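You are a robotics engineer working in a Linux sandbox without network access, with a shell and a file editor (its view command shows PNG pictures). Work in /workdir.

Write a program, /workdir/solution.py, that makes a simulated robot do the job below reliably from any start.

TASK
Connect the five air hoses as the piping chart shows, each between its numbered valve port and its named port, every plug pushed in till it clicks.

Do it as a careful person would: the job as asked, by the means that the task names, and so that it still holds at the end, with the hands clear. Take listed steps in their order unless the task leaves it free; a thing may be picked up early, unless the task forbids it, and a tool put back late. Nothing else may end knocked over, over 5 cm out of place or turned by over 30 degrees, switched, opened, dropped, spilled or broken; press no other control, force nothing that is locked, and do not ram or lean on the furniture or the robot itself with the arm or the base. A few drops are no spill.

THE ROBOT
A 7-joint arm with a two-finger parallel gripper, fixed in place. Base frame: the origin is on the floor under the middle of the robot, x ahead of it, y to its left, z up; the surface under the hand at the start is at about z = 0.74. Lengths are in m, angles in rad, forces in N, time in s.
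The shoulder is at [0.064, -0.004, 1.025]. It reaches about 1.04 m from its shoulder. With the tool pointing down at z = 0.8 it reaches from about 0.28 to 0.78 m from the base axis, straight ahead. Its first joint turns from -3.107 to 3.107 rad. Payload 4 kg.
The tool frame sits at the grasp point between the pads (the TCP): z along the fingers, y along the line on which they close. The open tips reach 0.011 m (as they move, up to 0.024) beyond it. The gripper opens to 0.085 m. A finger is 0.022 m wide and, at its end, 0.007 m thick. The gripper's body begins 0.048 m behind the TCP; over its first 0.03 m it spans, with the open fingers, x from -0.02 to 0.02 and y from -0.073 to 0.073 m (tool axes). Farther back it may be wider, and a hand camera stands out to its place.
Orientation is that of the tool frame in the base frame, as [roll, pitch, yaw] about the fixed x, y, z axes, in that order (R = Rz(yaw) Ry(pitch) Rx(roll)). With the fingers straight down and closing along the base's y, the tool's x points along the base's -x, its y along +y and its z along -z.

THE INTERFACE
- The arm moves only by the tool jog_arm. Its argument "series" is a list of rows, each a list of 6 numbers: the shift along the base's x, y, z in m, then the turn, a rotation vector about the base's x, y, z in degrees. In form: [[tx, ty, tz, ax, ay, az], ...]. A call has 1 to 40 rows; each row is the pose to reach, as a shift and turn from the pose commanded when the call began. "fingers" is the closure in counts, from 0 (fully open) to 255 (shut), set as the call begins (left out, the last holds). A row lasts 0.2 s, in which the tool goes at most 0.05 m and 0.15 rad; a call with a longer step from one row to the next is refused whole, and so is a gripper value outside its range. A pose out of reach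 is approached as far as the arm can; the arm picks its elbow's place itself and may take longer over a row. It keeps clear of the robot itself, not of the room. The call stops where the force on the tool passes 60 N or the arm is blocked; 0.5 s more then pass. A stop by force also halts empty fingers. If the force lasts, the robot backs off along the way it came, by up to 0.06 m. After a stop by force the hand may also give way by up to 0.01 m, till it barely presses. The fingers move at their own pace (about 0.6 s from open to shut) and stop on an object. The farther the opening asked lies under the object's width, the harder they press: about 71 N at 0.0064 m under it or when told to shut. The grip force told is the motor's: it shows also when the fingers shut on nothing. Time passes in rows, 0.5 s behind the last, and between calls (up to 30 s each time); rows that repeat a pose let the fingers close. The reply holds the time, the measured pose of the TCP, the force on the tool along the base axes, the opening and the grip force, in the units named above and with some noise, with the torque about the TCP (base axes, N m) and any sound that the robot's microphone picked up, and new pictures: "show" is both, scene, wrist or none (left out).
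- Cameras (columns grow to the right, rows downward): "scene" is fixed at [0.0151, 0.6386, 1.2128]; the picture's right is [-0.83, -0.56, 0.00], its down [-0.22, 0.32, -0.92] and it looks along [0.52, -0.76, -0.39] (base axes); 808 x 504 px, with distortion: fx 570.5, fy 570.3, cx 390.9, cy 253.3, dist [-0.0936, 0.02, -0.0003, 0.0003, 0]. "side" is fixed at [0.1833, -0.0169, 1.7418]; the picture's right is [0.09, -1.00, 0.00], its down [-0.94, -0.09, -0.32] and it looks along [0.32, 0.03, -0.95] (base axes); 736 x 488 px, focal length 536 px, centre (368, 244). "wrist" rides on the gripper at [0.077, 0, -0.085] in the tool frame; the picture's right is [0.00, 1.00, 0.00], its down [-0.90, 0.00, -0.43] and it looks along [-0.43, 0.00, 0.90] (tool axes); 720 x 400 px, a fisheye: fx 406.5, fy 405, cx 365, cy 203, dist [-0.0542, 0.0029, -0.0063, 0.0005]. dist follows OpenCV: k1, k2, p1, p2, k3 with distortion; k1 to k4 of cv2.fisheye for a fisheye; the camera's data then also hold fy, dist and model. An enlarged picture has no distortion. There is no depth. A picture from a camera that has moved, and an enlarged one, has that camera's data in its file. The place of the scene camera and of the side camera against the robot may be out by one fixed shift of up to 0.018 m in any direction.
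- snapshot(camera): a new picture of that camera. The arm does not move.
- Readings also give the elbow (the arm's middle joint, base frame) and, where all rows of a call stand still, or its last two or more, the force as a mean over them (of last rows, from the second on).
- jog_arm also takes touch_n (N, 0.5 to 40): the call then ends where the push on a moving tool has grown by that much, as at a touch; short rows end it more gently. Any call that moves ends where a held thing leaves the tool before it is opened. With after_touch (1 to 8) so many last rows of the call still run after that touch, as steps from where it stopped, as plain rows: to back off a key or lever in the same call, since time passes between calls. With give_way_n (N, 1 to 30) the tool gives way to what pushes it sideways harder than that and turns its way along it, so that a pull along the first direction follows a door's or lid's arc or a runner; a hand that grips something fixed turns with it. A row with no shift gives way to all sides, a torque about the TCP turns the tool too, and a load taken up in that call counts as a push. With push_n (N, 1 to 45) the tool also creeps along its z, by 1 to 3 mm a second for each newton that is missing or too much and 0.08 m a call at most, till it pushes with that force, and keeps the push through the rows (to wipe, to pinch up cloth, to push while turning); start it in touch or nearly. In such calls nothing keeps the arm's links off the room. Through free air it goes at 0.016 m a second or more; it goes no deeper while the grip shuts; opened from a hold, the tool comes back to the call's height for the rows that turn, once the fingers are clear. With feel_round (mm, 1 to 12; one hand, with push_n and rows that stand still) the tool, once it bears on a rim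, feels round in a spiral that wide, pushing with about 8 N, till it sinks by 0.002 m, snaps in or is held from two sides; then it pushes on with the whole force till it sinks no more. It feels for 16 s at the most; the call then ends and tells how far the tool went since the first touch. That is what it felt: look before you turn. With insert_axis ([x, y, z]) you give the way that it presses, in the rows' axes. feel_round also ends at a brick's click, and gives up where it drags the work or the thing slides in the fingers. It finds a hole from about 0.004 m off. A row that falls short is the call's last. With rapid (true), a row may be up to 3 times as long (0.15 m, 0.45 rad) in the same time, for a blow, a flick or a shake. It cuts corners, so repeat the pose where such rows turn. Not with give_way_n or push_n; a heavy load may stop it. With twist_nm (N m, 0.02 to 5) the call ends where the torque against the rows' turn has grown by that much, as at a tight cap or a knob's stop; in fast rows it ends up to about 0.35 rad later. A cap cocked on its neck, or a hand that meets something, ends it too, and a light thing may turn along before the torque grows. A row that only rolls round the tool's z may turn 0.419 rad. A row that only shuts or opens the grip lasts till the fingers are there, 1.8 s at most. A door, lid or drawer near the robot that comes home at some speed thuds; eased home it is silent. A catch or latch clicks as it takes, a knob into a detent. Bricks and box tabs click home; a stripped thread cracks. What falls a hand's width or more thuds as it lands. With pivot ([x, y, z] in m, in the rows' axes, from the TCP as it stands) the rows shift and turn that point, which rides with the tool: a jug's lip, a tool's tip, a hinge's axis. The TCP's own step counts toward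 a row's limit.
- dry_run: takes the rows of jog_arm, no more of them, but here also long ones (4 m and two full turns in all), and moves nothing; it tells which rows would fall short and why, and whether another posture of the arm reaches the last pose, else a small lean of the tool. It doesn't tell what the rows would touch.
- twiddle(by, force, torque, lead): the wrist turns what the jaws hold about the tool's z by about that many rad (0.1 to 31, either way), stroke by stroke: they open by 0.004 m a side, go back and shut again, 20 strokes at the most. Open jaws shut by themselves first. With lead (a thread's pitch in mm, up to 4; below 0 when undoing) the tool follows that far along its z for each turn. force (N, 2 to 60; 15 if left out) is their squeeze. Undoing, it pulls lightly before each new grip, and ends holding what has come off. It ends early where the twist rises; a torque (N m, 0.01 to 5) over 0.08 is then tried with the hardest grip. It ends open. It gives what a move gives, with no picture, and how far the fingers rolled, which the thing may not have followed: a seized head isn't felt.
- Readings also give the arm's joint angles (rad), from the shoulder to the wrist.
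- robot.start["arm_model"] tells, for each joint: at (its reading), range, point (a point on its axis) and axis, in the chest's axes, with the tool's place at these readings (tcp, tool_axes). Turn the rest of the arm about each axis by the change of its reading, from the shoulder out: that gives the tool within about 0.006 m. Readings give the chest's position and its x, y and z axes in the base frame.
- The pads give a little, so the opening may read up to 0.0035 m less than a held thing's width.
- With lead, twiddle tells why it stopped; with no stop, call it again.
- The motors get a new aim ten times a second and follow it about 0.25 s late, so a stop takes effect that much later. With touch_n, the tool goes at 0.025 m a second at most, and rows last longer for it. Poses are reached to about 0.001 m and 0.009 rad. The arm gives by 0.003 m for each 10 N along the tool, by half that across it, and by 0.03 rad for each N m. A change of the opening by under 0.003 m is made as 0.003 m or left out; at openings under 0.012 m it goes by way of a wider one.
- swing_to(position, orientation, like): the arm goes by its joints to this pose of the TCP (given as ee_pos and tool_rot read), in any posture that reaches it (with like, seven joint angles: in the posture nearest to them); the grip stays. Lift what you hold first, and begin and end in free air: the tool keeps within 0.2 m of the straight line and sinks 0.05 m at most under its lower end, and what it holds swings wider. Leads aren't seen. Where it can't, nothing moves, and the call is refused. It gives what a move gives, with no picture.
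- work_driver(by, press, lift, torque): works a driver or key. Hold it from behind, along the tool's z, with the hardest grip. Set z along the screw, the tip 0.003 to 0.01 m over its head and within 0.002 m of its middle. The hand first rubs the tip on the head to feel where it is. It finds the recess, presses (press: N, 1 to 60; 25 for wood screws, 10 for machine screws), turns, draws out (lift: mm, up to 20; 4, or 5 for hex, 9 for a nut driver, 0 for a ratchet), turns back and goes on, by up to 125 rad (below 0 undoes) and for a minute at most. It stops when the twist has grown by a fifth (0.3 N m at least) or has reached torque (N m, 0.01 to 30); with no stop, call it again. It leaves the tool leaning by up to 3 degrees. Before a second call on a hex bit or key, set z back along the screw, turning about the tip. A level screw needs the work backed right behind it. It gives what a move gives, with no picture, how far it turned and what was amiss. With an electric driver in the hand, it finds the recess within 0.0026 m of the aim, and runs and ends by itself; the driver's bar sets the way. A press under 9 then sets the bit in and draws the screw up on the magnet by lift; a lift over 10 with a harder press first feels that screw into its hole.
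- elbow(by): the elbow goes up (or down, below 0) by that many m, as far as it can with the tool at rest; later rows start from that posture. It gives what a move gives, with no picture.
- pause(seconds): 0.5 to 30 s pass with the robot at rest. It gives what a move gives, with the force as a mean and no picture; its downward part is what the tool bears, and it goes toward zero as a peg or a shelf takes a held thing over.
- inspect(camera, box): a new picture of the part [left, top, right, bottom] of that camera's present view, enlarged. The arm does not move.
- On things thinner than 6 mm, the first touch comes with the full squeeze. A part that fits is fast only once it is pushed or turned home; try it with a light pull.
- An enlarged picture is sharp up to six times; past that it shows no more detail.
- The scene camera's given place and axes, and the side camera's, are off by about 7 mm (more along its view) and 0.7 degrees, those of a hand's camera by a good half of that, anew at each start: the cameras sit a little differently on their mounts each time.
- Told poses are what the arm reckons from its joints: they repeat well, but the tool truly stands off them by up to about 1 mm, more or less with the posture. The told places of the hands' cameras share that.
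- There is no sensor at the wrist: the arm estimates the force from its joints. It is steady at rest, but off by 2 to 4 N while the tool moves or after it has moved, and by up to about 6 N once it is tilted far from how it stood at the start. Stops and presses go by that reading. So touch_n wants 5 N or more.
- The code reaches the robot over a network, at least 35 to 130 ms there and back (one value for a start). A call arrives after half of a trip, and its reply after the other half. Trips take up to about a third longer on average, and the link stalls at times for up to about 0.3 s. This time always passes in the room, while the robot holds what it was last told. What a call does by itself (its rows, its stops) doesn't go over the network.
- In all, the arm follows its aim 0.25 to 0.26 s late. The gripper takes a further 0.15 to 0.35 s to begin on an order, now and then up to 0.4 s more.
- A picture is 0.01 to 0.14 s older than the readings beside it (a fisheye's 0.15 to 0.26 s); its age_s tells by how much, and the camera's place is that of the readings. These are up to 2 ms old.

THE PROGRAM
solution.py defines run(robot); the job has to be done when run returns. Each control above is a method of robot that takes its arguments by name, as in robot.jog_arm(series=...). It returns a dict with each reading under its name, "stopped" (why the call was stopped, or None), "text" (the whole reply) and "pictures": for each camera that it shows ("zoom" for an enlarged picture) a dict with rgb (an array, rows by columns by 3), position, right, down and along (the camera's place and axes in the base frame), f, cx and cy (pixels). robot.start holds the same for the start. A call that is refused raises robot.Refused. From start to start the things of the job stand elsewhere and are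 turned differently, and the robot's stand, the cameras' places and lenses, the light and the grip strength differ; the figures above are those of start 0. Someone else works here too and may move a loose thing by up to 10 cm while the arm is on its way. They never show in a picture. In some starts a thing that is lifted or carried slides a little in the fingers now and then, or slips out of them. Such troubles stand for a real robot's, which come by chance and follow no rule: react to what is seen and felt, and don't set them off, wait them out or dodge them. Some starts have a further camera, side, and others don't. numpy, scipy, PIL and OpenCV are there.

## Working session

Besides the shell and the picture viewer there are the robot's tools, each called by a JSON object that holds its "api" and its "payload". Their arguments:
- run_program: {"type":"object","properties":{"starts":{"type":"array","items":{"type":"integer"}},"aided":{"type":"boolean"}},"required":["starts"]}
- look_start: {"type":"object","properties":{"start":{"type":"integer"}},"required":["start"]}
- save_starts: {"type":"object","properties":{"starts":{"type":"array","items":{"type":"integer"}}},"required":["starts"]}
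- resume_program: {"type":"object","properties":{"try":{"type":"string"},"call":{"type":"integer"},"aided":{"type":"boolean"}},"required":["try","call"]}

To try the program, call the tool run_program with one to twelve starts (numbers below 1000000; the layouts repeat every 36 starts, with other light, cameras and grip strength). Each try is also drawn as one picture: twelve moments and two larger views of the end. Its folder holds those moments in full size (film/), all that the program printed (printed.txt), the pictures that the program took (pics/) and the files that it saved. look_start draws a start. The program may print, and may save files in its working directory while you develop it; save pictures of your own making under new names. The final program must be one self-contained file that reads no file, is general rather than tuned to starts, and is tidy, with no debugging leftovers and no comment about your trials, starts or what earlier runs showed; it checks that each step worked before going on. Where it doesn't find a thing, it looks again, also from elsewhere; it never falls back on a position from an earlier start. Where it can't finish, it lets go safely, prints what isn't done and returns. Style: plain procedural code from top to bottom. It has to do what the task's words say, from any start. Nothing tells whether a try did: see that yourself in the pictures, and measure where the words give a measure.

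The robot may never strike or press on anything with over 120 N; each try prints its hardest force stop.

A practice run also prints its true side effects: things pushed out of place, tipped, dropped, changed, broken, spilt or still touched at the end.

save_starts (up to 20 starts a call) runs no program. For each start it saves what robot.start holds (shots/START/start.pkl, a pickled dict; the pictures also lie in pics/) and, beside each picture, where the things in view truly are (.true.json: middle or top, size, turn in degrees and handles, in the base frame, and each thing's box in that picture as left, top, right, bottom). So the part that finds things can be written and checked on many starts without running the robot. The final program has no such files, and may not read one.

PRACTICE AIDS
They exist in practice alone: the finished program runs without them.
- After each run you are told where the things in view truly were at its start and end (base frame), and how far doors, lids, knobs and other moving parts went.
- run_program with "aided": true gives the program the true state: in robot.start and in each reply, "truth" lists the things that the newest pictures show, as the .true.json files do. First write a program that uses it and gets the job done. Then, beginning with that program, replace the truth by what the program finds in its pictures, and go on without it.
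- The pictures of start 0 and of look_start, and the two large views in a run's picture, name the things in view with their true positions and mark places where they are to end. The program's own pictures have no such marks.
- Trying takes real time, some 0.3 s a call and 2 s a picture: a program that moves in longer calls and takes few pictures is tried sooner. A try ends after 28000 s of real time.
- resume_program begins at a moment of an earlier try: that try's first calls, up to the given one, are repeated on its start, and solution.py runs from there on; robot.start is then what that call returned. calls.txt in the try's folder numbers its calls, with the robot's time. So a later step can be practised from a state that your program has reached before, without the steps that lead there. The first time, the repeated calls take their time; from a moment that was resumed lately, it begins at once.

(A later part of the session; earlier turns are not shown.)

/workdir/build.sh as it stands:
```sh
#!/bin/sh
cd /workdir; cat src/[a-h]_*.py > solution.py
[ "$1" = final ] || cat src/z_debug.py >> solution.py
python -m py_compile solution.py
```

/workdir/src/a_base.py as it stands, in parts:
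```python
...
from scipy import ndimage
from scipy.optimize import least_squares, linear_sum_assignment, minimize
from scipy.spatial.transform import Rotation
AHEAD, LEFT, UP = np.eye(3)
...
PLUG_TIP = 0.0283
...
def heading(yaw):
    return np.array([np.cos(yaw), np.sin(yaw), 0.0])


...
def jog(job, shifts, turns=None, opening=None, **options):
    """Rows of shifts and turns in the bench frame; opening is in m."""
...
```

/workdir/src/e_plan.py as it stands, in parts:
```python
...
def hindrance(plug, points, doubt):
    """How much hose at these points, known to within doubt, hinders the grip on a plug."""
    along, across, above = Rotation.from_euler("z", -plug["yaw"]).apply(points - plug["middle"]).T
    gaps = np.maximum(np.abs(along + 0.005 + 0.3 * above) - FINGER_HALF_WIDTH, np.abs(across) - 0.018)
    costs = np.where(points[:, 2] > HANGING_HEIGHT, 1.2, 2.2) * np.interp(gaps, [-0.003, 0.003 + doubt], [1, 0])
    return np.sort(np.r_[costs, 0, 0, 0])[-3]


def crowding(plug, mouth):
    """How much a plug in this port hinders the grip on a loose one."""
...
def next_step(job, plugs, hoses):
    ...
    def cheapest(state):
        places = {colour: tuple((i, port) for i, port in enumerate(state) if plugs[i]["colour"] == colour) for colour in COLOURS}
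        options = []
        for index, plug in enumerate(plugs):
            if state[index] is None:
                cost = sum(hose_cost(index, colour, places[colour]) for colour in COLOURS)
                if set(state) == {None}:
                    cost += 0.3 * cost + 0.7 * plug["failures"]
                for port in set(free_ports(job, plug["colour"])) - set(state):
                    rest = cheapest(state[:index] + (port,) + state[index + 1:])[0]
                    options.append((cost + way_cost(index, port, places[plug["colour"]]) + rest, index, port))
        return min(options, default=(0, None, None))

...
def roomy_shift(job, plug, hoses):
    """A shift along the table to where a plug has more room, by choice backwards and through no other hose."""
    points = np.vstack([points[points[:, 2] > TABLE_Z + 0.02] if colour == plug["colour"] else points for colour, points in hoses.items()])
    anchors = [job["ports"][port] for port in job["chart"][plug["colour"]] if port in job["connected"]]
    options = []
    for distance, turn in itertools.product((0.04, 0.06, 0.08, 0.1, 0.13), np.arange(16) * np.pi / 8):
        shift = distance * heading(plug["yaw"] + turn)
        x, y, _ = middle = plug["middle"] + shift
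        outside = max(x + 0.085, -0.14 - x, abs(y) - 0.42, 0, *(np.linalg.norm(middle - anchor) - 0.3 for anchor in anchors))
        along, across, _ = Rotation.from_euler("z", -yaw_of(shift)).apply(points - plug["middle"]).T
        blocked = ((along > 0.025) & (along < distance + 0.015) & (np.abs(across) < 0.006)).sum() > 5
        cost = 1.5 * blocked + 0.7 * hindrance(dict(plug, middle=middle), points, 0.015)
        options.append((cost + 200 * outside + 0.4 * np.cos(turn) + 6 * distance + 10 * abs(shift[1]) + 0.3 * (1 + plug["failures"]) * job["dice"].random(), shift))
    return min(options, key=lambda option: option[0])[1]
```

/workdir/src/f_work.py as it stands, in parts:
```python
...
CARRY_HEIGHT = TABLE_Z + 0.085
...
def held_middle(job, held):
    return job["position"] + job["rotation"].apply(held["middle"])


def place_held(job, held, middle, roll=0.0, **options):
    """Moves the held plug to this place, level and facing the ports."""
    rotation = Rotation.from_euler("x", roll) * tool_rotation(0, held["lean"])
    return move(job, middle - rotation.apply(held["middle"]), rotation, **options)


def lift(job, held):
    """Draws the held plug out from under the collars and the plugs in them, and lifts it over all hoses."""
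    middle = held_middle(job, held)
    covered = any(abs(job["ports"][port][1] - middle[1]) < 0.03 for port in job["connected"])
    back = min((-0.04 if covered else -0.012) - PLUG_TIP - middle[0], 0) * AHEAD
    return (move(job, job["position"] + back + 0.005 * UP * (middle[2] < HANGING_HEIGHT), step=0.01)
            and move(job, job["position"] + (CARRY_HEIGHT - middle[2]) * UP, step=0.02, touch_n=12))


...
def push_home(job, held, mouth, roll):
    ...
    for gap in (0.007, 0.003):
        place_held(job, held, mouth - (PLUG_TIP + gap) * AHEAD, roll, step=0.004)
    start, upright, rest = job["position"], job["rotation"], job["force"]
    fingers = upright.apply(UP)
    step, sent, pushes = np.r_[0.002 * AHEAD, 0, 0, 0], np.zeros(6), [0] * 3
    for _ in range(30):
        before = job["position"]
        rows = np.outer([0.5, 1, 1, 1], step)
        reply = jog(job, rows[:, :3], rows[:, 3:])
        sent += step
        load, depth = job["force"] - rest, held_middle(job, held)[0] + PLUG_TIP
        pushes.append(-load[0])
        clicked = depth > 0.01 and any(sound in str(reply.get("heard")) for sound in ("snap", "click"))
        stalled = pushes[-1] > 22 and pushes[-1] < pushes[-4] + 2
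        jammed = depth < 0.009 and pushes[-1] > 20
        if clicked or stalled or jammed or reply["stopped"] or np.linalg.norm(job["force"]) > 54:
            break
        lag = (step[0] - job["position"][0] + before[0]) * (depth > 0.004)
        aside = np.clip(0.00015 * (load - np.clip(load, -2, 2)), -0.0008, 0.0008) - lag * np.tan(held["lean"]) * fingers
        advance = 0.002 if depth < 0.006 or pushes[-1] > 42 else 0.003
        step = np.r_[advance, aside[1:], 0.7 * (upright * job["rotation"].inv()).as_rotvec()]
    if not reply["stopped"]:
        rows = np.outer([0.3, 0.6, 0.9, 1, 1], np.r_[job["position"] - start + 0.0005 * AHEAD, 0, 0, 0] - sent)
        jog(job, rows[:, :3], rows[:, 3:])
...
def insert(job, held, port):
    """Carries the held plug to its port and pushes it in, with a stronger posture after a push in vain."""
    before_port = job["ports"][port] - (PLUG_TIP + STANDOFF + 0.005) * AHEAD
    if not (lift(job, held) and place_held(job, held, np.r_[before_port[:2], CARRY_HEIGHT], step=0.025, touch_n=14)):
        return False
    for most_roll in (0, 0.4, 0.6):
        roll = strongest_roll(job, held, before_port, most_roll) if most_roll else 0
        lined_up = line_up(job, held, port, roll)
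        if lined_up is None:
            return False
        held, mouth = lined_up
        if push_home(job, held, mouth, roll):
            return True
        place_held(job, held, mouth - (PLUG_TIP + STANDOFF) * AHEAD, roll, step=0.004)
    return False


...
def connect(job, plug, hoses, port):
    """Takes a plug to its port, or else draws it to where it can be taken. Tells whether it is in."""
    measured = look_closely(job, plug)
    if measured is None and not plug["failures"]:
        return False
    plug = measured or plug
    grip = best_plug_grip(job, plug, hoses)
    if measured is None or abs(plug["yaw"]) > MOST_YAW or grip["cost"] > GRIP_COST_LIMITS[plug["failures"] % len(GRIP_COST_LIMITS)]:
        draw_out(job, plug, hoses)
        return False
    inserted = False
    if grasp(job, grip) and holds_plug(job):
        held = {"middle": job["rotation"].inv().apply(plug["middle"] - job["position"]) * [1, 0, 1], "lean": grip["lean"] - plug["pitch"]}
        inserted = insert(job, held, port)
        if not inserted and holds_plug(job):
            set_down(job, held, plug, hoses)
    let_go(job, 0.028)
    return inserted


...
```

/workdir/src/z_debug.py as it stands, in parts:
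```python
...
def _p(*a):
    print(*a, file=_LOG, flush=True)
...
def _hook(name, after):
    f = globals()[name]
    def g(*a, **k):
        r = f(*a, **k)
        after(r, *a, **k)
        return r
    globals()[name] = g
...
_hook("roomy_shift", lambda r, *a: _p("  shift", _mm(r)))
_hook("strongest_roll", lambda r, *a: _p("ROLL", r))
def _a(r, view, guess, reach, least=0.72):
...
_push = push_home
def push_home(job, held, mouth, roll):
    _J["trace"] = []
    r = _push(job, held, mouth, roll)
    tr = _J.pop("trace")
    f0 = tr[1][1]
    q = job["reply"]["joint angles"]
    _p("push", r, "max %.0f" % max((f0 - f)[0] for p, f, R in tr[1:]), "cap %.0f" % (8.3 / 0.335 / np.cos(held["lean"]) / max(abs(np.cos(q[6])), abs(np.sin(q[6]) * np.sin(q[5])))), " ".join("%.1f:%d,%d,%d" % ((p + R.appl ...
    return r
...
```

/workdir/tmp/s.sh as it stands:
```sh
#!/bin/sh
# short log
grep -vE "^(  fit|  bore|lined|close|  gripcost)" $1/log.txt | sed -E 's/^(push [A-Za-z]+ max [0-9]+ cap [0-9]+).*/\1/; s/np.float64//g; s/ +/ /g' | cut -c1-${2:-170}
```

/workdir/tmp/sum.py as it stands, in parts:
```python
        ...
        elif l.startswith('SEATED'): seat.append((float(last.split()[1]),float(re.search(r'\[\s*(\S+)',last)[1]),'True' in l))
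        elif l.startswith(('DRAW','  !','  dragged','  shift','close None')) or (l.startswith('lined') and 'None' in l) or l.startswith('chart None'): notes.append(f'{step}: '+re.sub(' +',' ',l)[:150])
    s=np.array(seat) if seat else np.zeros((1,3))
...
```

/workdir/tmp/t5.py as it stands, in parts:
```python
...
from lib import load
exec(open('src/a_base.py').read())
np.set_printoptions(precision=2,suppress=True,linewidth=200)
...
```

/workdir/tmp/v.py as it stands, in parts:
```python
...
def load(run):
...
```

```bash
cd /workdir && python tmp/sum.py 014; echo; grep -nE "^(push|  !|lined|ROLL|choice|grasp)" runs/014_start17/log.txt | cut -c1-420 | grep -B6 -A6 pop; echo; grep -nE "^(push|  !|lined|ROLL|choice|grasp)" runs/014_start22/log.txt | cut -c1-420 | grep -B6 -A8 "push False" | head -50
```

```text
014_start13 g7:22 g5:26 y2:26 y0:13 r4:22 w6:12 w9:18 r8:19 b3(1.9):15 b1:16 | seat fit>=0.47 x 0.3..1.1 no=0 | surveys 10 cpu 121.
014_start15 y0:12 y2:18 g7:20 g5:21 w6:17 w9:12 b3(1.1):13 b1:16 r8 r8 r4:18 r8:20 | seat fit>=0.47 x -0.3..1.4 no=0 | surveys 19 cpu 181.
      13: close None
      15: close None
014_start16 w6:24 w9:20 b3:18 b1:15 y2:17 y0:22 g7:20 g5:21 r4:21 r8(1.6) r8(1.3) r8(2.2) r8(1.2) r8(1.2) r8(2.4) r8(1.4) r8(1.7) r8(1.3):18 | seat fit>=0.47 x -0.6..1.4 no=0 | surveys 23 cpu 213.
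      11: DRAW 1.58 (array([-34., -0., 0.]), 'astride', True, 'twist 0.00')
      11: grasp True cost 1.58 lean 0.35 open 0.040 side [0. 0. 0.] slide [0. 0. 0.] w 0.0048 dz [-0.4 -0.2 -0.1]
      11:  shift [-79.9 4.5 0. ]
      11:  dragged to [-154.5 -76.5 778.3] w 0.0048 [ 3.5 -0.4 -0.8]
      11:  ! stopped in row 8: the force on the tool changed by as much a None [-160. -78.9 825.1] [ 2.3 0.3 -0.8]
      13: DRAW 1.32 (array([-16., 0., 0.]), 'astride', True, 'twist 0.00')
      13:  shift [-78. 17.7 0. ]
      13:  dragged to [-115.9 -53.1 791. ] w 0.0156 [ 1.9 -1.6 -0.7]
      13:  ! stopped in row 12: the force on the tool changed by as much None [-125.4 -57.1 914.4] [ 6.8 -1.4 -5. ]
      15: DRAW 2.21 (array([-93.9, -0.7, -2. ]), 'astride', False, 'twist 0.07')
      15: grasp True cost 2.21 lean 0.10 open 0.018 side [ 0. 12. 0.] slide [0. 0. 0.] w 0.0048 dz [-0.2 -0.4 0.4]
      15:  shift [-67.8 -42.5 0. ]
      15:  dragged to [-166.2 -117.9 771.1] w 0.0048 [2.1 0.7 0.7]
      16: DRAW 1.21 (array([-34., 0., 0.]), 'astride', False, 'twist 0.00')
      16: grasp True cost 1.21 lean 0.10 open 0.024 side [ -0. -24. 0.] slide [0. 0. 0.] w 0.0041 dz [ 0.2 0.5 -0.4]
      16:  shift [-54.8 24.5 0. ]
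      16:  dragged to [-119.3 -72.7 768.5] w 0.0041 [ 1.5 -1.6 0.3]
      17: DRAW 1.21 (array([-34., 0., 0.]), 'astride', True, 'twist 0.00')
      17: grasp True cost 1.21 lean 0.35 open 0.026 side [0. 0. 0.] slide [0. 0. 0.] w 0.0048 dz [ 0.4 0.3 -0.2]
      17:  shift [-58.1 15.1 0. ]
      17:  dragged to [-115.9 -63.3 778.2] w 0.0048 [ 2.2 -0.7 -0.2]
      17:  ! stopped in row 7: the force on the tool changed by as much a None [-126.8 -72.7 878.5] [ 4.9 -0.8 -5.7]
      18: DRAW 2.42 (array([-61.9, 1.8, -3. ]), 'astride', False, 'twist -0.04')
      18: grasp True cost 2.42 lean 0.35 open 0.018 side [-17. 17. 0.] slide [0. 0. 0.] w 0.0044 dz [ 0.1 -0.1 0.4]
      18:  shift [-77.5 -20. 0. ]
      18:  dragged to [-148.1 -89.8 779.1] w 0.0044 [2.3 0.5 0.6]
      19: DRAW 1.40 (array([-34., 0., 0.]), 'astride', True, 'twist 0.00')
      19: grasp True cost 1.40 lean 0.35 open 0.040 side [0. 0. 0.] slide [0. 0. 0.] w 0.0048 dz [ 1.1 -1.1 0.1]
      19:  shift [-80. -1.3 0. ]
      19:  dragged to [-135. -78.2 778.4] w 0.0048 [ 0.9 -0.1 0.5]
      21: DRAW 1.68 (array([-26., -0., 0.]), 'astride', True, 'twist 0.00')
      21: grasp True cost 1.68 lean 0.60 open 0.026 side [0. 0. 0.] slide [0. 0. 0.] w 0.0048 dz [0.7 0.2 0.1]
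      21:  shift [-99.9 -4.5 0. ]
      21:  dragged to [-143.3 -85.5 791.1] w 0.0044 [ 2.2 -0.3 -0.7]
014_start17 r8:F26:F34:29 r4:20 g7:22 g5:13 y0:18 y2:26 b3:21 b1:22 w6:13 w9:F23:24 | seat fit>=0.45 x 0.2..0.9 no=0 | surveys 10 cpu 120.
      9:  ! None pop [ -59.5 -318.7 812.7] [-0.3 -1. 1.2]
014_start18 r4:18 r8:25 g7:19 g5:17 b3:25 b1:16 y2:11 y0:16 w9:17 w6:13 | seat fit>=0.47 x -1.0..0.8 no=0 | surveys 10 cpu 125.
014_start19 r4:20 r8:F26:31 g7:22 g5:16 y0:14 y2:19 w6:24 w9:22 b3(1.1):21 b1:20 | seat fit>=0.49 x -0.5..1.0 no=0 | surveys 10 cpu 123.
014_start20 r8:28 r4:25 y0 y0(1.9) w9:15 w6(1.7):16 g7:29 g5:17 y0:24 y2:17 b3(1.0):18 b1:22 | seat fit>=0.47 x -0.2..1.1 no=0 | surveys 16 cpu 170.
      5: close None
      7: DRAW 1.85 (array([-26., -0., 0.]), 'astride', False, 'twist -0.55')
      7: grasp True cost 1.85 lean 0.60 open 0.036 side [0. 0. 0.] slide [0. 0. 0.] w 0.004 dz [ 0.3 0.5 -0.2]
      7:  shift [-99.9 4.9 0. ]
      7:  dragged to [-147.6 110.3 791.8] w 0.004 [ 2.5 -0.5 -2.9]
014_start21 w9:14 w6:24 y0:13 y2:18 r4:16 r8:24 g7(1.4):F27:30 g5:22 b3(1.4):23 b1:23 | seat fit>=0.46 x 0.5..1.3 no=0 | surveys 11 cpu 128.
014_start22 r8:28 r4:23 w6:15 w9:24 g7 y0:18 y2:24 g7:F29:30 g5:20 b3(2.3):F56:F51:F37 b3:14 b1:24 | seat fit>=0.49 x 0.3..2.3 no=0 | surveys 12 cpu 146.
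      4:  ! stopped in row 5: the held thing left the tool; the commande None [-77.3 -29.9 841. ] [ 0.5 0.1 -2.1]
      9:  shift [-60. 0. 0.]

110:lined w 0.0159 (array([-2.5,  0.9, 20.2]), 16.8, 'bore', array([0. , 0.4, 0.4])) q [-0.764, 0.738, -0.51, 1.806, -2.601, -0.436, -0.054]
111:push True max 13 cap 26 -2.9:0,0,0 -0.7:0,0,0 1.5:0,1,0 2.9:0,1,0 4.5:-1,2,1 5.6:-4,1,2 7.2:-4,2,0 9.3:-8,3,1 10.2:-11,2,3 12.1:-11,2,1 14.7:-12,2,0 14.8:-5,3,0 lat [-0.1  0.4]
114:choice white [-110.  -294.   749.5] port 9 failures 0
118:grasp True cost 0.00 lean 0.31 open 0.024 side [0. 0. 0.] slide [ 0. -0.  0.] w 0.0159 dz [-0.1  0.7  0.9]
121:lined w 0.0159 (array([-4.2,  1.1, 21.9]), 16.9, 'bore', array([0. , 0.5, 0.3])) q [-1.243, 1.134, -1.021, 1.286, -2.25, -0.93, 0.225]
122:push False max 23 cap 27 -2.6:0,0,0 -1.3:0,0,0 0.9:-1,0,0 3.4:0,0,0 3.8:-2,2,2 4.4:-4,2,3 4.9:-6,3,4 8.5:-4,3,2 9.0:-6,3,1 9.8:-10,4,1 10.2:-14,5,2 10.9:-18,6,1 11.5:-21,5,1 11.6:-22,4,2 11.6:-22,3,1 11.6:-23,2,1 15.5:6,0,-5 lat [ 0.2 -0.2]
123:  ! None pop [ -59.5 -318.7  812.7] [-0.3 -1.   1.2]
124:ROLL 0.4
127:lined w 0.0159 (array([-4.1,  1.2, 22. ]), 16.9, 'bore', array([0. , 0.5, 0.6])) q [-1.213, 1.356, -1.141, 0.782, -2.524, -1.379, 0.532]
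128:push True max 24 cap 31 -2.8:0,0,0 -0.4:0,2,0 1.9:0,0,0 3.1:0,0,0 3.9:-3,1,0 4.7:-6,2,1 5.3:-8,2,0 8.8:-6,2,0 9.5:-10,3,1 10.1:-16,5,1 10.4:-19,5,1 11.3:-23,7,1 15.4:-22,6,0 15.5:-5,2,0 lat [0. 0.]

71:grasp True cost 0.00 lean 0.32 open 0.024 side [0. 0. 0.] slide [ 0. -0.  0.] w 0.0161 dz [ 0.1 -0.3 -0. ]
74:lined w 0.0161 (array([-3.5, -0.1, 21.8]), 16.8, 'bore', array([0. , 0.3, 0.1])) q [0.897, 0.806, -0.415, 1.599, -2.402, -0.614, -0.948]
75:push True max 24 cap 39 -3.3:0,0,0 -1.8:0,0,0 0.4:0,0,0 2.4:0,0,0 4.1:-1,0,0 4.9:-2,0,0 5.6:-5,0,0 6.5:-7,0,0 9.6:-5,0,-1 10.5:-10,0,0 11.1:-15,-1,0 11.6:-19,-2,1 12.1:-24,-2,2 16.5:-20,-1,0 16.4:-3,0,0 lat [ 0.4 -0.6]
78:choice green [-52.  -22.  749.5] port 7 failures 1
82:grasp True cost 0.51 lean 0.30 open 0.024 side [ -0. -12.   0.] slide [0. 0. 0.] w 0.0161 dz [-0.3  0.3 -0. ]
85:lined w 0.0161 (array([-4.1,  0.4, 22.1]), 16.4, 'bore', array([0. , 0.5, 0.2])) q [0.344, 0.764, -0.424, 1.702, -2.594, -0.475, -0.297]
86:push False max 29 cap 27 -3.4:0,0,0 -1.3:0,0,0 1.2:0,0,0 3.2:0,0,0 4.9:0,0,-1 4.9:-3,0,-1 5.3:-5,1,0 6.4:-7,0,0 9.8:-8,0,0 9.9:-11,0,0 10.8:-15,1,0 11.3:-19,1,2 11.5:-24,1,3 11.7:-27,1,3 11.8:-28,2,3 12.0:-28,3,2 12.1:-28,3,2 12.2:-2,0,-1 lat [ 0.4 -0.2]
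87:ROLL -0.4
90:lined w 0.0161 (array([-4.5, -0.5, 22.7]), 16.3, 'bore', array([ 0. , -0.5,  0.8])) q [0.777, 0.761, -0.147, 1.731, -2.143, -0.623, -0.852]
91:push True max 30 cap 36 -3.0:0,0,0 -1.3:0,0,0 0.8:0,0,0 3.3:0,0,0 4.2:-2,-1,-1 5.7:-3,0,-1 6.2:-6,0,0 7.6:-9,0,-1 10.8:-9,0,-2 11.5:-14,0,0 11.3:-17,0,0 12.4:-22,0,0 12.6:-26,1,1 15.4:-28,1,1 17.5:-29,1,2 17.4:-3,0,0 lat [-0.3 -1.2]
94:choice green [-76.  30. 748.] port 5 failures 0
98:grasp True cost 0.00 lean 0.31 open 0.024 side [0. 0. 0.] slide [0. 0. 0.] w 0.0161 dz [ 0.   0.4 -0.2]
101:lined w 0.0161 (array([-4. , -0.1, 21.6]), 16.9, 'bore', array([0. , 0.4, 0.3])) q [0.698, 0.733, -0.288, 1.721, -2.618, -0.459, -0.543]
102:push True max 20 cap 30 -3.2:0,0,0 -1.6:0,0,0 0.9:0,0,0 2.4:0,0,0 4.2:-1,-1,0 5.1:-3,0,0 5.8:-5,0,1 6.5:-8,0,2 10.0:-7,0,1 10.8:-12,-1,3 11.2:-16,-1,4 12.3:-20,-1,3 16.3:-18,-2,1 16.4:-1,0,0 lat [-0.1 -0.5]
105:choice blue [-204.  138.  748.] port 3 failures 0
109:grasp True cost 2.32 lean 0.46 open 0.025 side [0. 0. 0.] slide [0. 0. 0.] w 0.0161 dz [ 0.1 -0.2  0.4]
112:lined w 0.0161 (array([-8.6, -0.2, 28.1]), 26.5, 'bore', array([0. , 0.1, 0.5])) q [0.833, 0.733, -0.4, 1.857, -1.876, -0.412, -1.442]
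113:push False max 56 cap 64 -2.8:0,0,0 -0.9:0,0,0 1.3:0,0,0 3.3:0,0,0 4.8:-1,0,-1 5.9:-4,0,0 6.3:-6,0,0 9.9:-5,0,0 10.5:-9,0,1 10.8:-13,-1,1 11.2:-17,0,1 11.5:-22,-1,2 11.7:-25,-1,1 12.2:-30,-2,2 12.5:-35,-3,3 13.1:-38,-4,3 15.2:-39,-3,0 17.7:-40,-3,0 20.4:-42,-3,0 20.9:-44,-2,1 22.6:-45,-2,0 24.1:-45,-3,0 24.8:-48,-3,1 24.7:-52,-3,2 24.8:-56,-3,1 23.7:-3,-1,0 lat [0.3 0.1]
114:ROLL 0.0
119:lined w 0.0161 (array([ 2.6, -0. , 22.6]), 27.8, 'bore', array([0. , 0.7, 0.9])) q [0.84, 0.735, -0.386, 1.843, -1.866, -0.401, -1.45]
120:push False max 51 cap 67 -3.5:0,0,0 -3.1:-2,0,0 -2.7:-5,-1,0 -1.5:-5,-2,0 4.7:0,0,-2 5.7:-1,1,0 6.5:-4,1,1 9.0:-4,1,0 10.2:-8,0,1 10.8:-12,0,3 11.0:-16,0,2 11.4:-20,0,2 11.8:-26,-1,3 12.0:-28,-2,1 12.3:-34,-2,2 12.9:-35,-2,1 13.1:-41,-3,1 13.2:-44,-2,0 13.3:-47,-3,0 14.4:-49,-2,0 15.0:-50,-2,-1 14.1:-1,0,0 lat [-0.1 -1.9]
121:ROLL 0.0
130:lined w 0.0161 (array([ 4.2, -0. , 22. ]), 25.5, 'bore', array([0., 0., 0.])) q [1.548, 0.799, 0.717, 1.827, -1.096, 0.394, -2.489]
131:push False max 37 cap 33 -3.0:0,0,0 -1.3:0,0,0 0.2:0,0,0 2.7:0,0,0 4.3:0,0,0 5.7:-1,0,0 6.2:-2,0,0 9.3:-4,0,0 10.6:-8,0,0 11.0:-11,0,0 11.6:-15,0,0 11.8:-20,0,1 11.8:-24,-1,1 12.2:-29,-2,2 12.7:-32,-2,2 12.7:-32,-4,1 12.7:-34,-5,3 12.9:-36,-6,4 13.0:-36,-7,3 13.1:-36,-7,2 12.3:-2,0,0 lat [0.6 0. ]
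135:choice blue [-104.   42.  748.] port 3 failures 0
139:grasp True cost 0.10 lean 0.46 open 0.024 side [0. 0. 0.] slide [0. 0. 0.] w 0.0161 dz [0.2 0.  0.2]
142:lined w 0.0161 (array([-3.5,  0.1, 23.5]), 26.0, 'bore', array([0. , 0.4, 1. ])) q [1.524, 0.78, 0.663, 1.847, -1.056, 0.353, -2.513]
143:push True max 14 cap 33 -2.9:0,0,0 -1.1:0,0,0 0.3:0,0,0 2.9:0,0,0 4.0:0,0,0 5.5:-2,0,0 7.0:-5,0,0 9.9:-5,0,-1 11.4:-7,-1,0 11.9:-10,-1,0 12.8:-14,-1,0 16.3:-13,-2,-2 16.4:0,0,0 lat [ 0.4 -0.8]
146:choice blue [-192.   198.   749.5] port 1 failures 0
150:grasp True cost 0.70 lean 0.31 open 0.024 side [17. 17.  0.] slide [0. 0. 0.] w 0.0161 dz [-0.2 -0.4  0.3]
153:lined w 0.0161 (array([-3.9, -0.2, 21.9]), 16.6, 'bore', array([0. , 0.4, 0.9])) q [1.803, 1.0, 0.956, 1.487, -0.918, 0.815, -2.995]
154:push True max 24 cap 26 -3.0:0,0,0 -1.0:0,0,0 0.7:0,0,0 3.0:0,0,0 4.2:0,0,-1 5.7:-1,-1,-1 6.2:-4,0,0 7.6:-7,-1,-1 11.1:-6,-1,-1 11.8:-11,-2,0 12.3:-15,-3,1 12.8:-19,-3,1 13.6:-24,-3,1 17.4:-22,-3,0 17.5:-1,1,0 lat [-0.1 -0.8]
```

```bash
cd /workdir && sh tmp/s.sh runs/014_start16 220; cat tmp/v.py
```

```text
chart {'yellow': (2, 0), 'blue': (3, 1), 'red': (4, 8), 'green': (5, 7), 'white': (6, 9)}

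== step 0 t 71.5 calls 17 y(-73,160,8 10° 1.6) y(-63,100,8 10° 1.6) b(-45,272,8 -25° 1.6) b(-23,328,8 -20° 1.6) r(-155,0,8 5° 1.6) r(-151,-59,8 5° 1.5) g(-83,-67,8 -10° 1.7) g(-73,-9,8 -10° 1.6) w(-159,-127,9 10° 1.6) w(
choice white [-160. -128. 749.5] port 6 failures 0
grasp True cost 0.00 lean 0.30 open 0.024 side [0. 0. 0.] slide [0. 0. 0.] w 0.016 dz [0.1 0.1 0.2]
push True max 24 cap 27

== step 1 t 157.7 calls 52 y(-73,158,8 10° 1.6) y(-63,100,8 10° 1.6) b(-45,272,8 -25° 1.6) b(-23,328,8 -20° 1.6) r(-155,0,8 5° 1.6) r(-151,-59,8 5° 1.5) g(-73,-9,8 -10° 1.6) g(-83,-69,8 -10° 1.5) w(-137,-197,9 -45° 1.6)
choice white [-138. -198. 749.5] port 9 failures 0
grasp True cost 0.00 lean 0.30 open 0.024 side [0. 0. 0.] slide [ 0. -0. 0.] w 0.016 dz [-0.4 0.1 -0.2]
push True max 20 cap 26

== step 2 t 243.6 calls 86 y(-63,100,8 10° 1.6) y(-73,160,8 10° 1.6) b(-45,272,8 -20° 1.6) b(-23,328,8 -20° 1.6) r(-155,0,8 5° 1.6) r(-151,-59,8 5° 1.5) g(-71,-9,8 -10° 1.6) g(-83,-69,8 -10° 1.6)
choice blue [-46. 272. 748.] port 3 failures 0
grasp True cost 0.00 lean 0.31 open 0.024 side [0. 0. 0.] slide [ 0. -0. 0.] w 0.016 dz [ 0.5 -0.3 0.2]
push True max 18 cap 33

== step 3 t 327.4 calls 119 y(-73,160,8 10° 1.6) y(-63,100,8 10° 1.6) b(-21,324,8 45° 1.6) r(-155,0,8 5° 1.6) r(-151,-59,8 5° 1.5) g(-73,-9,8 -10° 1.7) g(-83,-69,8 -10° 1.6)
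choice blue [-22. 324. 748.] port 1 failures 0
grasp True cost 0.28 lean 0.46 open 0.024 side [0. 0. 0.] slide [0. 0. 0.] w 0.016 dz [ 0.5 0.1 -0.1]
push True max 15 cap 57

== step 4 t 411.0 calls 152 y(-73,160,8 10° 1.6) y(-63,102,8 10° 1.6) r(-155,0,8 5° 1.6) r(-151,-59,8 5° 1.5) g(-83,-67,8 -10° 1.7) g(-73,-9,8 -10° 1.7)
choice yellow [-64. 102. 748.] port 2 failures 0
grasp True cost 0.00 lean 0.31 open 0.024 side [0. 0. 0.] slide [0. 0. 0.] w 0.016 dz [ 0.3 0.3 -0. ]
push True max 17 cap 34

== step 5 t 488.9 calls 185 y(-71,160,8 5° 1.6) r(-155,0,8 5° 1.6) r(-151,-59,8 5° 1.4) g(-73,-9,8 -10° 1.7) g(-83,-69,8 -10° 1.7)
choice yellow [-72. 160. 748.] port 0 failures 0
grasp True cost 0.55 lean 0.31 open 0.024 side [ -0. -12. 0.] slide [0. 0. 0.] w 0.016 dz [-0.5 -0.5 0.7]
push True max 22 cap 44

== step 6 t 575.2 calls 221 r(-155,0,8 5° 1.6) r(-151,-59,8 5° 1.5) g(-83,-67,8 -10° 1.7) g(-71,-9,8 -10° 1.6)
choice green [-84. -68. 748.] port 7 failures 0
grasp True cost 0.00 lean 0.30 open 0.024 side [0. 0. 0.] slide [ 0. -0. 0.] w 0.016 dz [-0.5 0.4 0.4]
push True max 20 cap 26

== step 7 t 654.6 calls 255 r(-149,-27,8 40° 1.7) r(-143,-59,8 45° 1.6) g(-59,-5,8 5° 1.6)
choice green [-60. -6. 748.] port 5 failures 0
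grasp True cost 0.00 lean 0.31 open 0.024 side [0. 0. 0.] slide [0. 0. 0.] w 0.016 dz [-0. 0.5 -0. ]
push True max 21 cap 27

== step 8 t 731.4 calls 289 r(-141,-29,8 80° 1.5)

== step 9 t 749.7 calls 294 r(-143,-29,9 45° 1.6) r(-143,-59,8 -95° 1.2)
choice red [-144. -30. 749.5] port 4 failures 0
grasp True cost 0.88 lean 0.31 open 0.024 side [0. 0. 0.] slide [13.5 14.7 0. ] w 0.016 dz [-0.3 0.6 0.5]
push True max 21 cap 35

== step 10 t 835.5 calls 330 

== step 11 t 853.9 calls 335 r(-39,-67,8 20° 1.0)
choice red [-40. -68. 748.] port 8 failures 0
DRAW 1.58 (array([-34., -0., 0.]), 'astride', True, 'twist 0.00')
grasp True cost 1.58 lean 0.35 open 0.040 side [0. 0. 0.] slide [0. 0. 0.] w 0.0048 dz [-0.4 -0.2 -0.1]
 shift [-79.9 4.5 0. ]
 dragged to [-154.5 -76.5 778.3] w 0.0048 [ 3.5 -0.4 -0.8]
 ! stopped in row 8: the force on the tool changed by as much a None [-160. -78.9 825.1] [ 2.3 0.3 -0.8]

== step 12 t 918.6 calls 354 

== step 13 t 937.6 calls 359 r(-17,-65,8 10° 1.6)
choice red [-18. -66. 748.] port 8 failures 0
DRAW 1.32 (array([-16., 0., 0.]), 'astride', True, 'twist 0.00')
grasp True cost 1.32 lean 0.60 open 0.040 side [0. 0. 0.] slide [0. 0. 0.] w 0.016 dz [-0. -0.9 -0.1]
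 shift [-78. 17.7 0. ]
 dragged to [-115.9 -53.1 791. ] w 0.0156 [ 1.9 -1.6 -0.7]
 ! stopped in row 12: the force on the tool changed by as much None [-125.4 -57.1 914.4] [ 6.8 -1.4 -5. ]

== step 14 t 1008.7 calls 379 

== step 15 t 1027.6 calls 384 r(-19,-19,12 35° 1.4)
choice red [-20. -20. 752.5] port 8 failures 0
DRAW 2.21 (array([-93.9, -0.7, -2. ]), 'astride', False, 'twist 0.07')
grasp True cost 2.21 lean 0.10 open 0.018 side [ 0. 12. 0.] slide [0. 0. 0.] w 0.0048 dz [-0.2 -0.4 0.4]
 shift [-67.8 -42.5 0. ]
 dragged to [-166.2 -117.9 771.1] w 0.0048 [2.1 0.7 0.7]

== step 16 t 1086.6 calls 402 r(-31,-85,8 20° 1.6)
choice red [-32. -86. 748.] port 8 failures 0
DRAW 1.21 (array([-34., 0., 0.]), 'astride', False, 'twist 0.00')
grasp True cost 1.21 lean 0.10 open 0.024 side [ -0. -24. 0.] slide [0. 0. 0.] w 0.0041 dz [ 0.2 0.5 -0.4]
 shift [-54.8 24.5 0. ]
 dragged to [-119.3 -72.7 768.5] w 0.0041 [ 1.5 -1.6 0.3]

== step 17 t 1147.6 calls 420 r(-25,-57,8 29° 1.5)
choice red [-26. -58. 748.] port 8 failures 1
DRAW 1.21 (array([-34., 0., 0.]), 'astride', True, 'twist 0.00')
grasp True cost 1.21 lean 0.35 open 0.026 side [0. 0. 0.] slide [0. 0. 0.] w 0.0048 dz [ 0.4 0.3 -0.2]
 shift [-58.1 15.1 0. ]
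 dragged to [-115.9 -63.3 778.2] w 0.0048 [ 2.2 -0.7 -0.2]
 ! stopped in row 7: the force on the tool changed by as much a None [-126.8 -72.7 878.5] [ 4.9 -0.8 -5.7]

== step 18 t 1214.6 calls 440 r(-15,-33,8 29° 1.5)
choice red [-16. -34. 748.] port 8 failures 0
DRAW 2.42 (array([-61.9, 1.8, -3. ]), 'astride', False, 'twist -0.04')
grasp True cost 2.42 lean 0.35 open 0.018 side [-17. 17. 0.] slide [0. 0. 0.] w 0.0044 dz [ 0.1 -0.1 0.4]
 shift [-77.5 -20. 0. ]
 dragged to [-148.1 -89.8 779.1] w 0.0044 [2.3 0.5 0.6]

== step 19 t 1273.8 calls 458 r(-19,-61,8 20° 1.4)
choice red [-20. -62. 748.] port 8 failures 2
DRAW 1.40 (array([-34., 0., 0.]), 'astride', True, 'twist 0.00')
grasp True cost 1.40 lean 0.35 open 0.040 side [0. 0. 0.] slide [0. 0. 0.] w 0.0048 dz [ 1.1 -1.1 0.1]
 shift [-80. -1.3 0. ]
 dragged to [-135. -78.2 778.4] w 0.0048 [ 0.9 -0.1 0.5]

== step 20 t 1330.2 calls 475 

== step 21 t 1348.4 calls 480 r(-17,-67,8 25° 1.3)
choice red [-18. -68. 748.] port 8 failures 3
DRAW 1.68 (array([-26., -0., 0.]), 'astride', True, 'twist 0.00')
grasp True cost 1.68 lean 0.60 open 0.026 side [0. 0. 0.] slide [0. 0. 0.] w 0.0048 dz [0.7 0.2 0.1]
 shift [-99.9 -4.5 0. ]
 dragged to [-143.3 -85.5 791.1] w 0.0044 [ 2.2 -0.3 -0.7]

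== step 22 t 1415.0 calls 498 r(-17,-103,8 10° 1.5)
choice red [ -18. -104. 748.] port 8 failures 0
grasp True cost 1.27 lean 0.46 open 0.025 side [0. 0. 0.] slide [0. 0. 0.] w 0.0163 dz [-0.5 -0.6 0.6]
push True max 18 cap 27
SEATED 0 True
SEATED 1 True
SEATED 2 True
SEATED 3 True
SEATED 4 True
SEATED 5 True
SEATED 6 True
SEATED 7 True
SEATED 8 True
SEATED 9 True
cpu 213.179998491
# v.py rundir [steps]  -> tmp/a.png maps per step
import sys,pickle,types
exec(''.join(open('src/'+f).read() for f in ('a_base.py','b_ports.py','c_chart.py','d_hoses.py','e_plan.py')))
BGR={'yellow':(0,220,255),'blue':(255,120,0),'red':(0,0,255),'green':(0,200,0),'white':(255,255,255)}
def unj(v): return dict(v,rgb=cv2.imdecode(v['rgb'],1))
START=types.SimpleNamespace(start=pickle.load(open('shots/0/start.pkl','rb')))
def load(run):
    D=pickle.load(open(run+'/dump.pkl','rb'))
    for S in D['steps']:
        job=S['job'];job['robot']=START;job['dice']=np.random.default_rng(0)
        if isinstance(job['ports'],dict):
            n=list(job['ports']);job['chart']={c:tuple(n.index(p) for p in v) for c,v in job['chart'].items()}
            job['connected']=[n.index(p) for p in job['connected']];job['ports']=np.array(list(job['ports'].values()))
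            if 'choice' in S: S['choice']=(S['choice'][0],n.index(S['choice'][1]))
        for p in S['plugs']: p.setdefault('pitch',0.0);p.setdefault('failures',0)
    return D
def draw_map(hoses,plugs,ports=None,k=1.1,choice=None,label=''):
    im=np.zeros((int(0.33/CELL*k)+8,int(0.92/CELL*k),3),np.uint8)
    px=lambda p:(int((0.46-p[1])/CELL*k),int(-p[0]/CELL*k)+8)
    A=sorted([(p[2],px(p),c) for c,P in hoses.items() for p in P])
    for z,q,c in A: cv2.rectangle(im,q,(q[0]+1,q[1]+1),tuple(float(j*min(1,0.4+(z-0.74)*14)) for j in BGR[c]),-1)
    for p in plugs: cv2.arrowedLine(im,px(p['middle']),px(p['middle']+0.03*heading(p['yaw'])),(255,0,255),1)
    if ports is not None:
        for m in ports: cv2.circle(im,px(m),3,(160,160,160),1)
    if choice: cv2.line(im,px(choice[0]['middle']),px(ports[choice[1]]),(255,255,0),1)
    cv2.putText(im,label,(3,im.shape[0]-5),0,.5,(255,255,255),1)
    im[:,-1]=90;im[-1]=90
    return im
def grid(ims,c):
    while len(ims)%c: ims.append(ims[0]*0)
    return np.vstack([np.hstack(ims[i:i+c]) for i in range(0,len(ims),c)])
if __name__=='__main__':
    D=load(sys.argv[1])
    st=[int(a) for a in sys.argv[2:]] or range(len(D['steps']))
    ims=[draw_map(D['steps'][i]['hoses'],D['steps'][i]['plugs'],D['steps'][i]['job']['ports'],choice=D['steps'][i].get('choice'),label=str(i)) for i in st]
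    cv2.imwrite('tmp/a.png',grid(ims,3 if len(ims)>4 else 2))
```

```bash
cd /workdir && cat > tmp/k1.py <<'EOF'
import sys,glob
exec(open('tmp/v.py').read().replace("__name__=='__main__'","0"))
for run in sorted(glob.glob('runs/01[234]_*')):
    D=load(run)
    for i,S in enumerate(D['steps']):
        if 'choice' not in S: continue
        plug=S['choice'][0]
        pts=np.vstack([p for c,p in S['hoses'].items() if c!=plug['colour']])
        along,across,above=Rotation.from_euler("z",-plug["yaw"]).apply(pts-plug["middle"]).T
        m=(along>0.008)&(along<PLUG_TIP+0.004)&(np.abs(across)<0.006)&(above>0.002)
        if m.sum()>0 or plug['score']<1.35: print(run[5:],i,plug['colour'],(plug['middle']*1000).round(),'score %.2f fit %.2f'%(plug['score'],plug['fit']),m.sum(),(np.percentile(above[m],[10,90])*1000).round() if m.any() else '')
EOF
python tmp/k1.py
```

```text
012_start0 1 yellow [-44.  80. 748.] score 1.59 fit 0.70 1 [3. 3.]
012_start0 2 red [ -52. -146.  748.] score 1.66 fit 0.82 7 [3. 4.]
012_start0 3 red [ -98. -102.  748.] score 1.63 fit 0.78 10 [3. 6.]
012_start0 9 blue [-34. 280. 750.] score 1.58 fit 0.70 391 [25. 50.]
012_start0 10 blue [-80. 340. 748.] score 1.63 fit 0.79 10 [3. 9.]
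012_start23 5 blue [-72. 336. 750.] score 1.63 fit 0.79 6 [5. 9.]
012_start23 6 red [-174.   -4.  748.] score 1.62 fit 0.78 3 [3. 5.]
012_start23 7 red [-134.  -88.  750.] score 1.60 fit 0.78 1 [5. 5.]
012_start30 0 yellow [-104.  130.  748.] score 1.61 fit 0.76 1 [3. 3.]
012_start30 1 yellow [-78.  76. 750.] score 1.58 fit 0.71 3 [5. 7.]
012_start30 9 red [-162.  -58.  751.] score 1.55 fit 0.69 1 [3. 3.]
012_start33 3 green [-86.  24. 748.] score 1.64 fit 0.84 4 [3. 3.]
012_start33 5 blue [-54. 256. 748.] score 1.61 fit 0.78 57 [45. 60.]
012_start33 6 blue [-76. 312. 748.] score 1.56 fit 0.77 1 [3. 3.]
012_start33 7 red [ -66. -132.  748.] score 1.61 fit 0.78 1 [3. 3.]
012_start33 8 red [ -54. -194.  748.] score 1.64 fit 0.78 11 [ 3. 45.]
012_start35 7 blue [-124.  214.  748.] score 1.24 fit 0.69 270 [18. 33.]
012_start35 8 green [-96. -52. 750.] score 1.45 fit 0.63 30 [19. 32.]
012_start35 9 green [-106.    8.  748.] score 1.62 fit 0.81 5 [3. 5.]
012_start5 0 red [ -30. -190.  750.] score 1.62 fit 0.74 4 [5. 5.]
012_start5 1 red [ -56. -136.  748.] score 1.63 fit 0.76 6 [3. 3.]
012_start5 4 green [-106.   -8.  748.] score 1.52 fit 0.72 2 [3. 3.]
012_start5 6 blue [-26. 176. 748.] score 1.64 fit 0.79 2 [3. 3.]
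012_start5 9 yellow [-106.  176.  748.] score 1.27 fit 0.67 0 
013_start10 2 green [-76.  -2. 750.] score 1.52 fit 0.71 208 [34. 47.]
013_start10 3 green [-72.  56. 753.] score 1.62 fit 0.81 1 [5. 5.]
013_start10 5 yellow [-44. 100. 751.] score 1.59 fit 0.72 1 [3. 3.]
013_start10 9 blue [-138.  296.  750.] score 1.65 fit 0.82 3 [ 8. 10.]
013_start11 1 green [-26. -26. 751.] score 1.63 fit 0.80 1 [3. 3.]
013_start11 2 green [-36.  32. 750.] score 1.60 fit 0.78 5 [5. 6.]
013_start11 3 red [ -32. -102.  751.] score 1.62 fit 0.76 1 [3. 3.]
013_start11 6 yellow [-128.  126.  751.] score 1.60 fit 0.74 1 [3. 3.]
013_start11 7 yellow [-170.   70.  751.] score 1.55 fit 0.69 1 [3. 3.]
013_start12 1 red [ -30. -116.  751.] score 1.60 fit 0.76 6 [3. 3.]
013_start12 3 white [ -82. -224.  753.] score 1.47 fit 0.75 159 [31. 44.]
013_start12 6 green [-36.  24. 750.] score 1.37 fit 0.68 9 [5. 5.]
013_start12 7 green [-88.  40. 748.] score 1.63 fit 0.81 19 [3. 6.]
013_start12 8 blue [-104.  250.  748.] score 1.66 fit 0.75 5 [3. 3.]
013_start12 9 blue [-56. 294. 748.] score 1.64 fit 0.79 1 [6. 6.]
013_start2 4 yellow [-100.  178.  748.] score 1.61 fit 0.72 1 [3. 3.]
013_start2 5 yellow [-128.  130.  748.] score 1.60 fit 0.74 4 [3. 5.]
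013_start2 6 green [-98.  18. 748.] score 1.64 fit 0.82 14 [3. 6.]
013_start2 7 green [-128.   62.  748.] score 1.64 fit 0.83 2 [3. 3.]
013_start2 9 blue [-52. 324. 748.] score 1.46 fit 0.66 1 [3. 3.]
013_start4 4 green [-106.  -22.  748.] score 1.53 fit 0.71 118 [24. 36.]
013_start4 5 green [-100.   40.  748.] score 1.63 fit 0.82 5 [3. 6.]
013_start4 6 blue [-54. 236. 750.] score 1.64 fit 0.76 1 [5. 5.]
013_start6 0 red [-126. -146.  748.] score 1.67 fit 0.82 1 [3. 3.]
013_start6 9 blue [-136.  224.  748.] score 1.55 fit 0.75 1 [3. 3.]
013_start8 1 green [-84.  20. 748.] score 1.62 fit 0.81 4 [3. 3.]
013_start8 7 red [ -54. -152.  748.] score 1.59 fit 0.73 41 [42. 60.]
013_start9 2 red [ -24. -148.  748.] score 1.61 fit 0.73 22 [3. 6.]
013_start9 3 red [-58. -98. 748.] score 1.63 fit 0.77 10 [3. 3.]
013_start9 5 white [-184. -120.  751.] score 1.59 fit 0.78 17 [3. 7.]
013_start9 7 green [-112.    2.  748.] score 1.63 fit 0.81 25 [28. 39.]
013_start9 8 green [-16.  74. 748.] score 1.55 fit 0.76 23 [ 6. 44.]
013_start9 9 green [-78.  50. 748.] score 1.62 fit 0.81 1 [3. 3.]
013_start9 10 blue [-128.  128.  748.] score 1.11 fit 0.69 12 [3. 6.]
013_start9 11 blue [-216.  172.  750.] score 1.68 fit 0.85 3 [5. 5.]
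014_start13 1 green [-22.  54. 748.] score 1.61 fit 0.79 3 [3. 5.]
014_start13 9 blue [-134.  306.  748.] score 1.64 fit 0.81 4 [3. 6.]
014_start15 2 green [-34. -62. 748.] score 1.64 fit 0.82 5 [3. 3.]
014_start15 3 green [-40.  -2. 748.] score 1.65 fit 0.84 2 [3. 3.]
014_start15 11 blue [-80. 336. 748.] score 1.60 fit 0.77 4 [3. 6.]
014_start15 13 red [-154.  -80.  748.] score 1.06 fit 0.45 0 
014_start15 15 red [-196. -116.  748.] score 0.93 fit 0.45 0 
014_start15 17 red [-128.  -36.  750.] score 1.49 fit 0.67 1 [5. 5.]
014_start15 18 red [-46. -62. 748.] score 1.52 fit 0.66 183 [34. 54.]
014_start16 3 blue [-22. 324. 748.] score 1.62 fit 0.78 1 [3. 3.]
014_start16 11 red [-40. -68. 748.] score 1.05 fit 0.52 1 [6. 6.]
014_start16 16 red [-32. -86. 748.] score 1.56 fit 0.71 265 [36. 57.]
014_start16 17 red [-26. -58. 748.] score 1.50 fit 0.61 65 [21. 47.]
014_start16 18 red [-16. -34. 748.] score 1.54 fit 0.70 6 [ 4. 24.]
014_start16 19 red [-20. -62. 748.] score 1.37 fit 0.58 1 [9. 9.]
014_start16 21 red [-18. -68. 748.] score 1.34 fit 0.62 0 
014_start17 1 red [ -80. -106.  748.] score 1.60 fit 0.75 5 [3. 5.]
014_start17 3 green [-28.  72. 748.] score 1.62 fit 0.80 1 [3. 3.]
014_start17 4 yellow [-148.  132.  748.] score 1.26 fit 0.62 0 
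014_start18 0 red [ -42. -100.  748.] score 1.64 fit 0.79 5 [3. 3.]
014_start18 2 green [-56. -32. 748.] score 1.64 fit 0.83 4 [3. 5.]
014_start18 3 green [-86.  20. 748.] score 1.60 fit 0.79 4 [3. 6.]
014_start18 5 blue [-52. 318. 748.] score 1.61 fit 0.79 5 [3. 8.]
014_start18 6 yellow [-42. 140. 748.] score 1.59 fit 0.73 4 [3. 3.]
014_start18 9 white [ -58. -226.  748.] score 1.45 fit 0.82 129 [36. 48.]
014_start19 1 red [ -78. -138.  748.] score 1.64 fit 0.79 1 [3. 3.]
014_start19 3 green [-110.   72.  748.] score 1.63 fit 0.82 14 [3. 3.]
014_start19 4 yellow [-24. 160. 748.] score 1.55 fit 0.68 1 [3. 3.]
014_start19 8 blue [-172.  202.  748.] score 1.57 fit 0.76 2 [3. 3.]
014_start19 9 blue [-126.  274.  748.] score 1.61 fit 0.79 6 [3. 8.]
014_start20 3 red [ -46. -102.  750.] score 1.60 fit 0.72 2 [5. 7.]
014_start20 5 yellow [-68. 110. 748.] score 1.14 fit 0.51 0 
014_start20 7 yellow [-26.  88. 753.] score 1.55 fit 0.58 23 [ 7. 16.]
014_start20 9 white [ -84. -220.  751.] score 1.50 fit 0.78 91 [27. 39.]
014_start20 11 green [-52.  34. 748.] score 1.65 fit 0.82 3 [3. 3.]
014_start20 13 yellow [-104.   60.  748.] score 1.61 fit 0.74 4 [3. 5.]
014_start20 14 blue [-142.  214.  748.] score 1.53 fit 0.74 3 [3. 3.]
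014_start21 2 yellow [-58. 184. 748.] score 1.59 fit 0.71 2 [3. 6.]
014_start21 4 red [-148.  -96.  748.] score 1.62 fit 0.77 15 [3. 6.]
014_start21 5 red [-124. -156.  748.] score 1.57 fit 0.76 2 [3. 3.]
014_start21 8 green [-122.   26.  748.] score 1.59 fit 0.79 11 [3. 6.]
014_start21 9 blue [-100.  260.  748.] score 1.54 fit 0.67 5 [3. 5.]
014_start22 6 yellow [-36.  82. 750.] score 1.58 fit 0.71 3 [5. 5.]
014_start22 7 green [-52. -22. 750.] score 1.59 fit 0.80 62 [38. 52.]
014_start22 8 green [-76.  30. 748.] score 1.61 fit 0.80 8 [3. 6.]
014_start22 9 blue [-204.  138.  748.] score 1.59 fit 0.76 165 [12. 24.]
014_start22 10 blue [-104.   42.  748.] score 1.51 fit 0.68 203 [36. 54.]
014_start22 11 blue [-192.  198.  750.] score 1.65 fit 0.80 10 [ 5. 10.]
```

```bash
cd /workdir && cp -r src src_old014 && python - <<'EOF'
import re
def sub(f,a,b):
    s=open(f).read(); assert s.count(a)==1,(f,a,s.count(a)); open(f,'w').write(s.replace(a,b))
sub('src/a_base.py','least_squares, linear_sum_assignment, minimize','least_squares, linear_sum_assignment')
sub('src/e_plan.py','''cost += 0.3 * cost + 0.7 * plug["failures"]''','''cost += 0.3 * cost + 0.7 * plug["failures"] + np.interp(plug["fit"], [0.5, 0.58], [4, 0])''')
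sub('src/e_plan.py','''    """A shift along the table to where a plug has more room, by choice backwards and through no other hose."""''',
'''    """A shift along the table to where a plug has more room, by choice backwards and through no other hose.

    It may spring forward again, and should then not lie under the plugs in the ports.
    """''')
sub('src/e_plan.py','''        cost = 1.5 * blocked + 0.7 * hindrance(dict(plug, middle=middle), points, 0.015)
''','''        sprung = dict(plug, middle=plug["middle"] + shift * LEFT, yaw=0)
        cost = 1.5 * blocked + 0.7 * hindrance(dict(plug, middle=middle), points, 0.015)
        cost += 0.5 * len(anchors) * sum(crowding(sprung, job["ports"][port]) for port in job["connected"])
''')
sub('src/f_work.py','''def lift(job, held):
    """Draws the held plug out from under the collars and the plugs in them, and lifts it over all hoses."""
    middle = held_middle(job, held)
    covered = any(abs(job["ports"][port][1] - middle[1]) < 0.03 for port in job["connected"])
    back = min((-0.04 if covered else -0.012) - PLUG_TIP - middle[0], 0) * AHEAD
''','''def is_under_hose(plug, hoses):
    """Whether another hose crosses low over a plug's stem, so that it would be lifted along."""
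    points = np.vstack([points for colour, points in hoses.items() if colour != plug["colour"]])
    along, across, above = Rotation.from_euler("z", -plug["yaw"]).apply(points - plug["middle"]).T
    return ((along > 0.008) & (along < PLUG_TIP + 0.004) & (np.abs(across) < 0.006) & (above > 0.004) & (above < 0.033)).sum() > 30


def lift(job, held, plug, hoses):
    """Draws the held plug out from under the collars, the plugs in them and other hoses, and lifts it over them all."""
    middle = held_middle(job, held)
    covered = any(abs(job["ports"][port][1] - middle[1]) < 0.03 for port in job["connected"])
    back = -0.035 * is_under_hose(plug, hoses) * heading(plug["yaw"])
    back[0] = min((-0.04 if covered else -0.012) - PLUG_TIP - middle[0], back[0])
''')
sub('src/f_work.py','''def push_home(job, held, mouth, roll):''','''def heard_click(reply):
    return any(sound in str(reply.get("heard")) for sound in ("snap", "click"))


def push_home(job, held, mouth, roll):''')
sub('src/f_work.py','''        clicked = depth > 0.01 and any(sound in str(reply.get("heard")) for sound in ("snap", "click"))
''','''        clicked = depth > 0.01 and heard_click(reply)
''')
sub('src/f_work.py','''        jammed = depth < 0.009 and pushes[-1] > 20
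''','''        jammed = pushes[-1] > 20 and not 0.009 < depth < 0.019
''')
sub('src/f_work.py','''        jog(job, rows[:, :3], rows[:, 3:])
    return clicked''','''        reply = jog(job, rows[:, :3], rows[:, 3:])
    return clicked or (depth > 0.01 and heard_click(reply))''')
sub('src/f_work.py','''    if not (lift(job, held) and place_held(job, held, np.r_[before_port[:2], CARRY_HEIGHT], step=0.025, touch_n=14)):''',
'''    if not place_held(job, held, np.r_[before_port[:2], CARRY_HEIGHT], step=0.025, touch_n=14):''')
sub('src/f_work.py','''        inserted = insert(job, held, port)''','''        inserted = lift(job, held, plug, hoses) and insert(job, held, port)''')
sub('src/z_debug.py','''_hook("strongest_roll"''','''_hook("is_under_hose", lambda r, *a: r and _p("UNDER"))
_hook("strongest_roll"''')
sub('tmp/sum.py',"""('DRAW','  !',""","""('DRAW','UNDER','  !',""")
EOF
./build.sh; grep -n "minimize" solution.py
```

```text
(no output)
```

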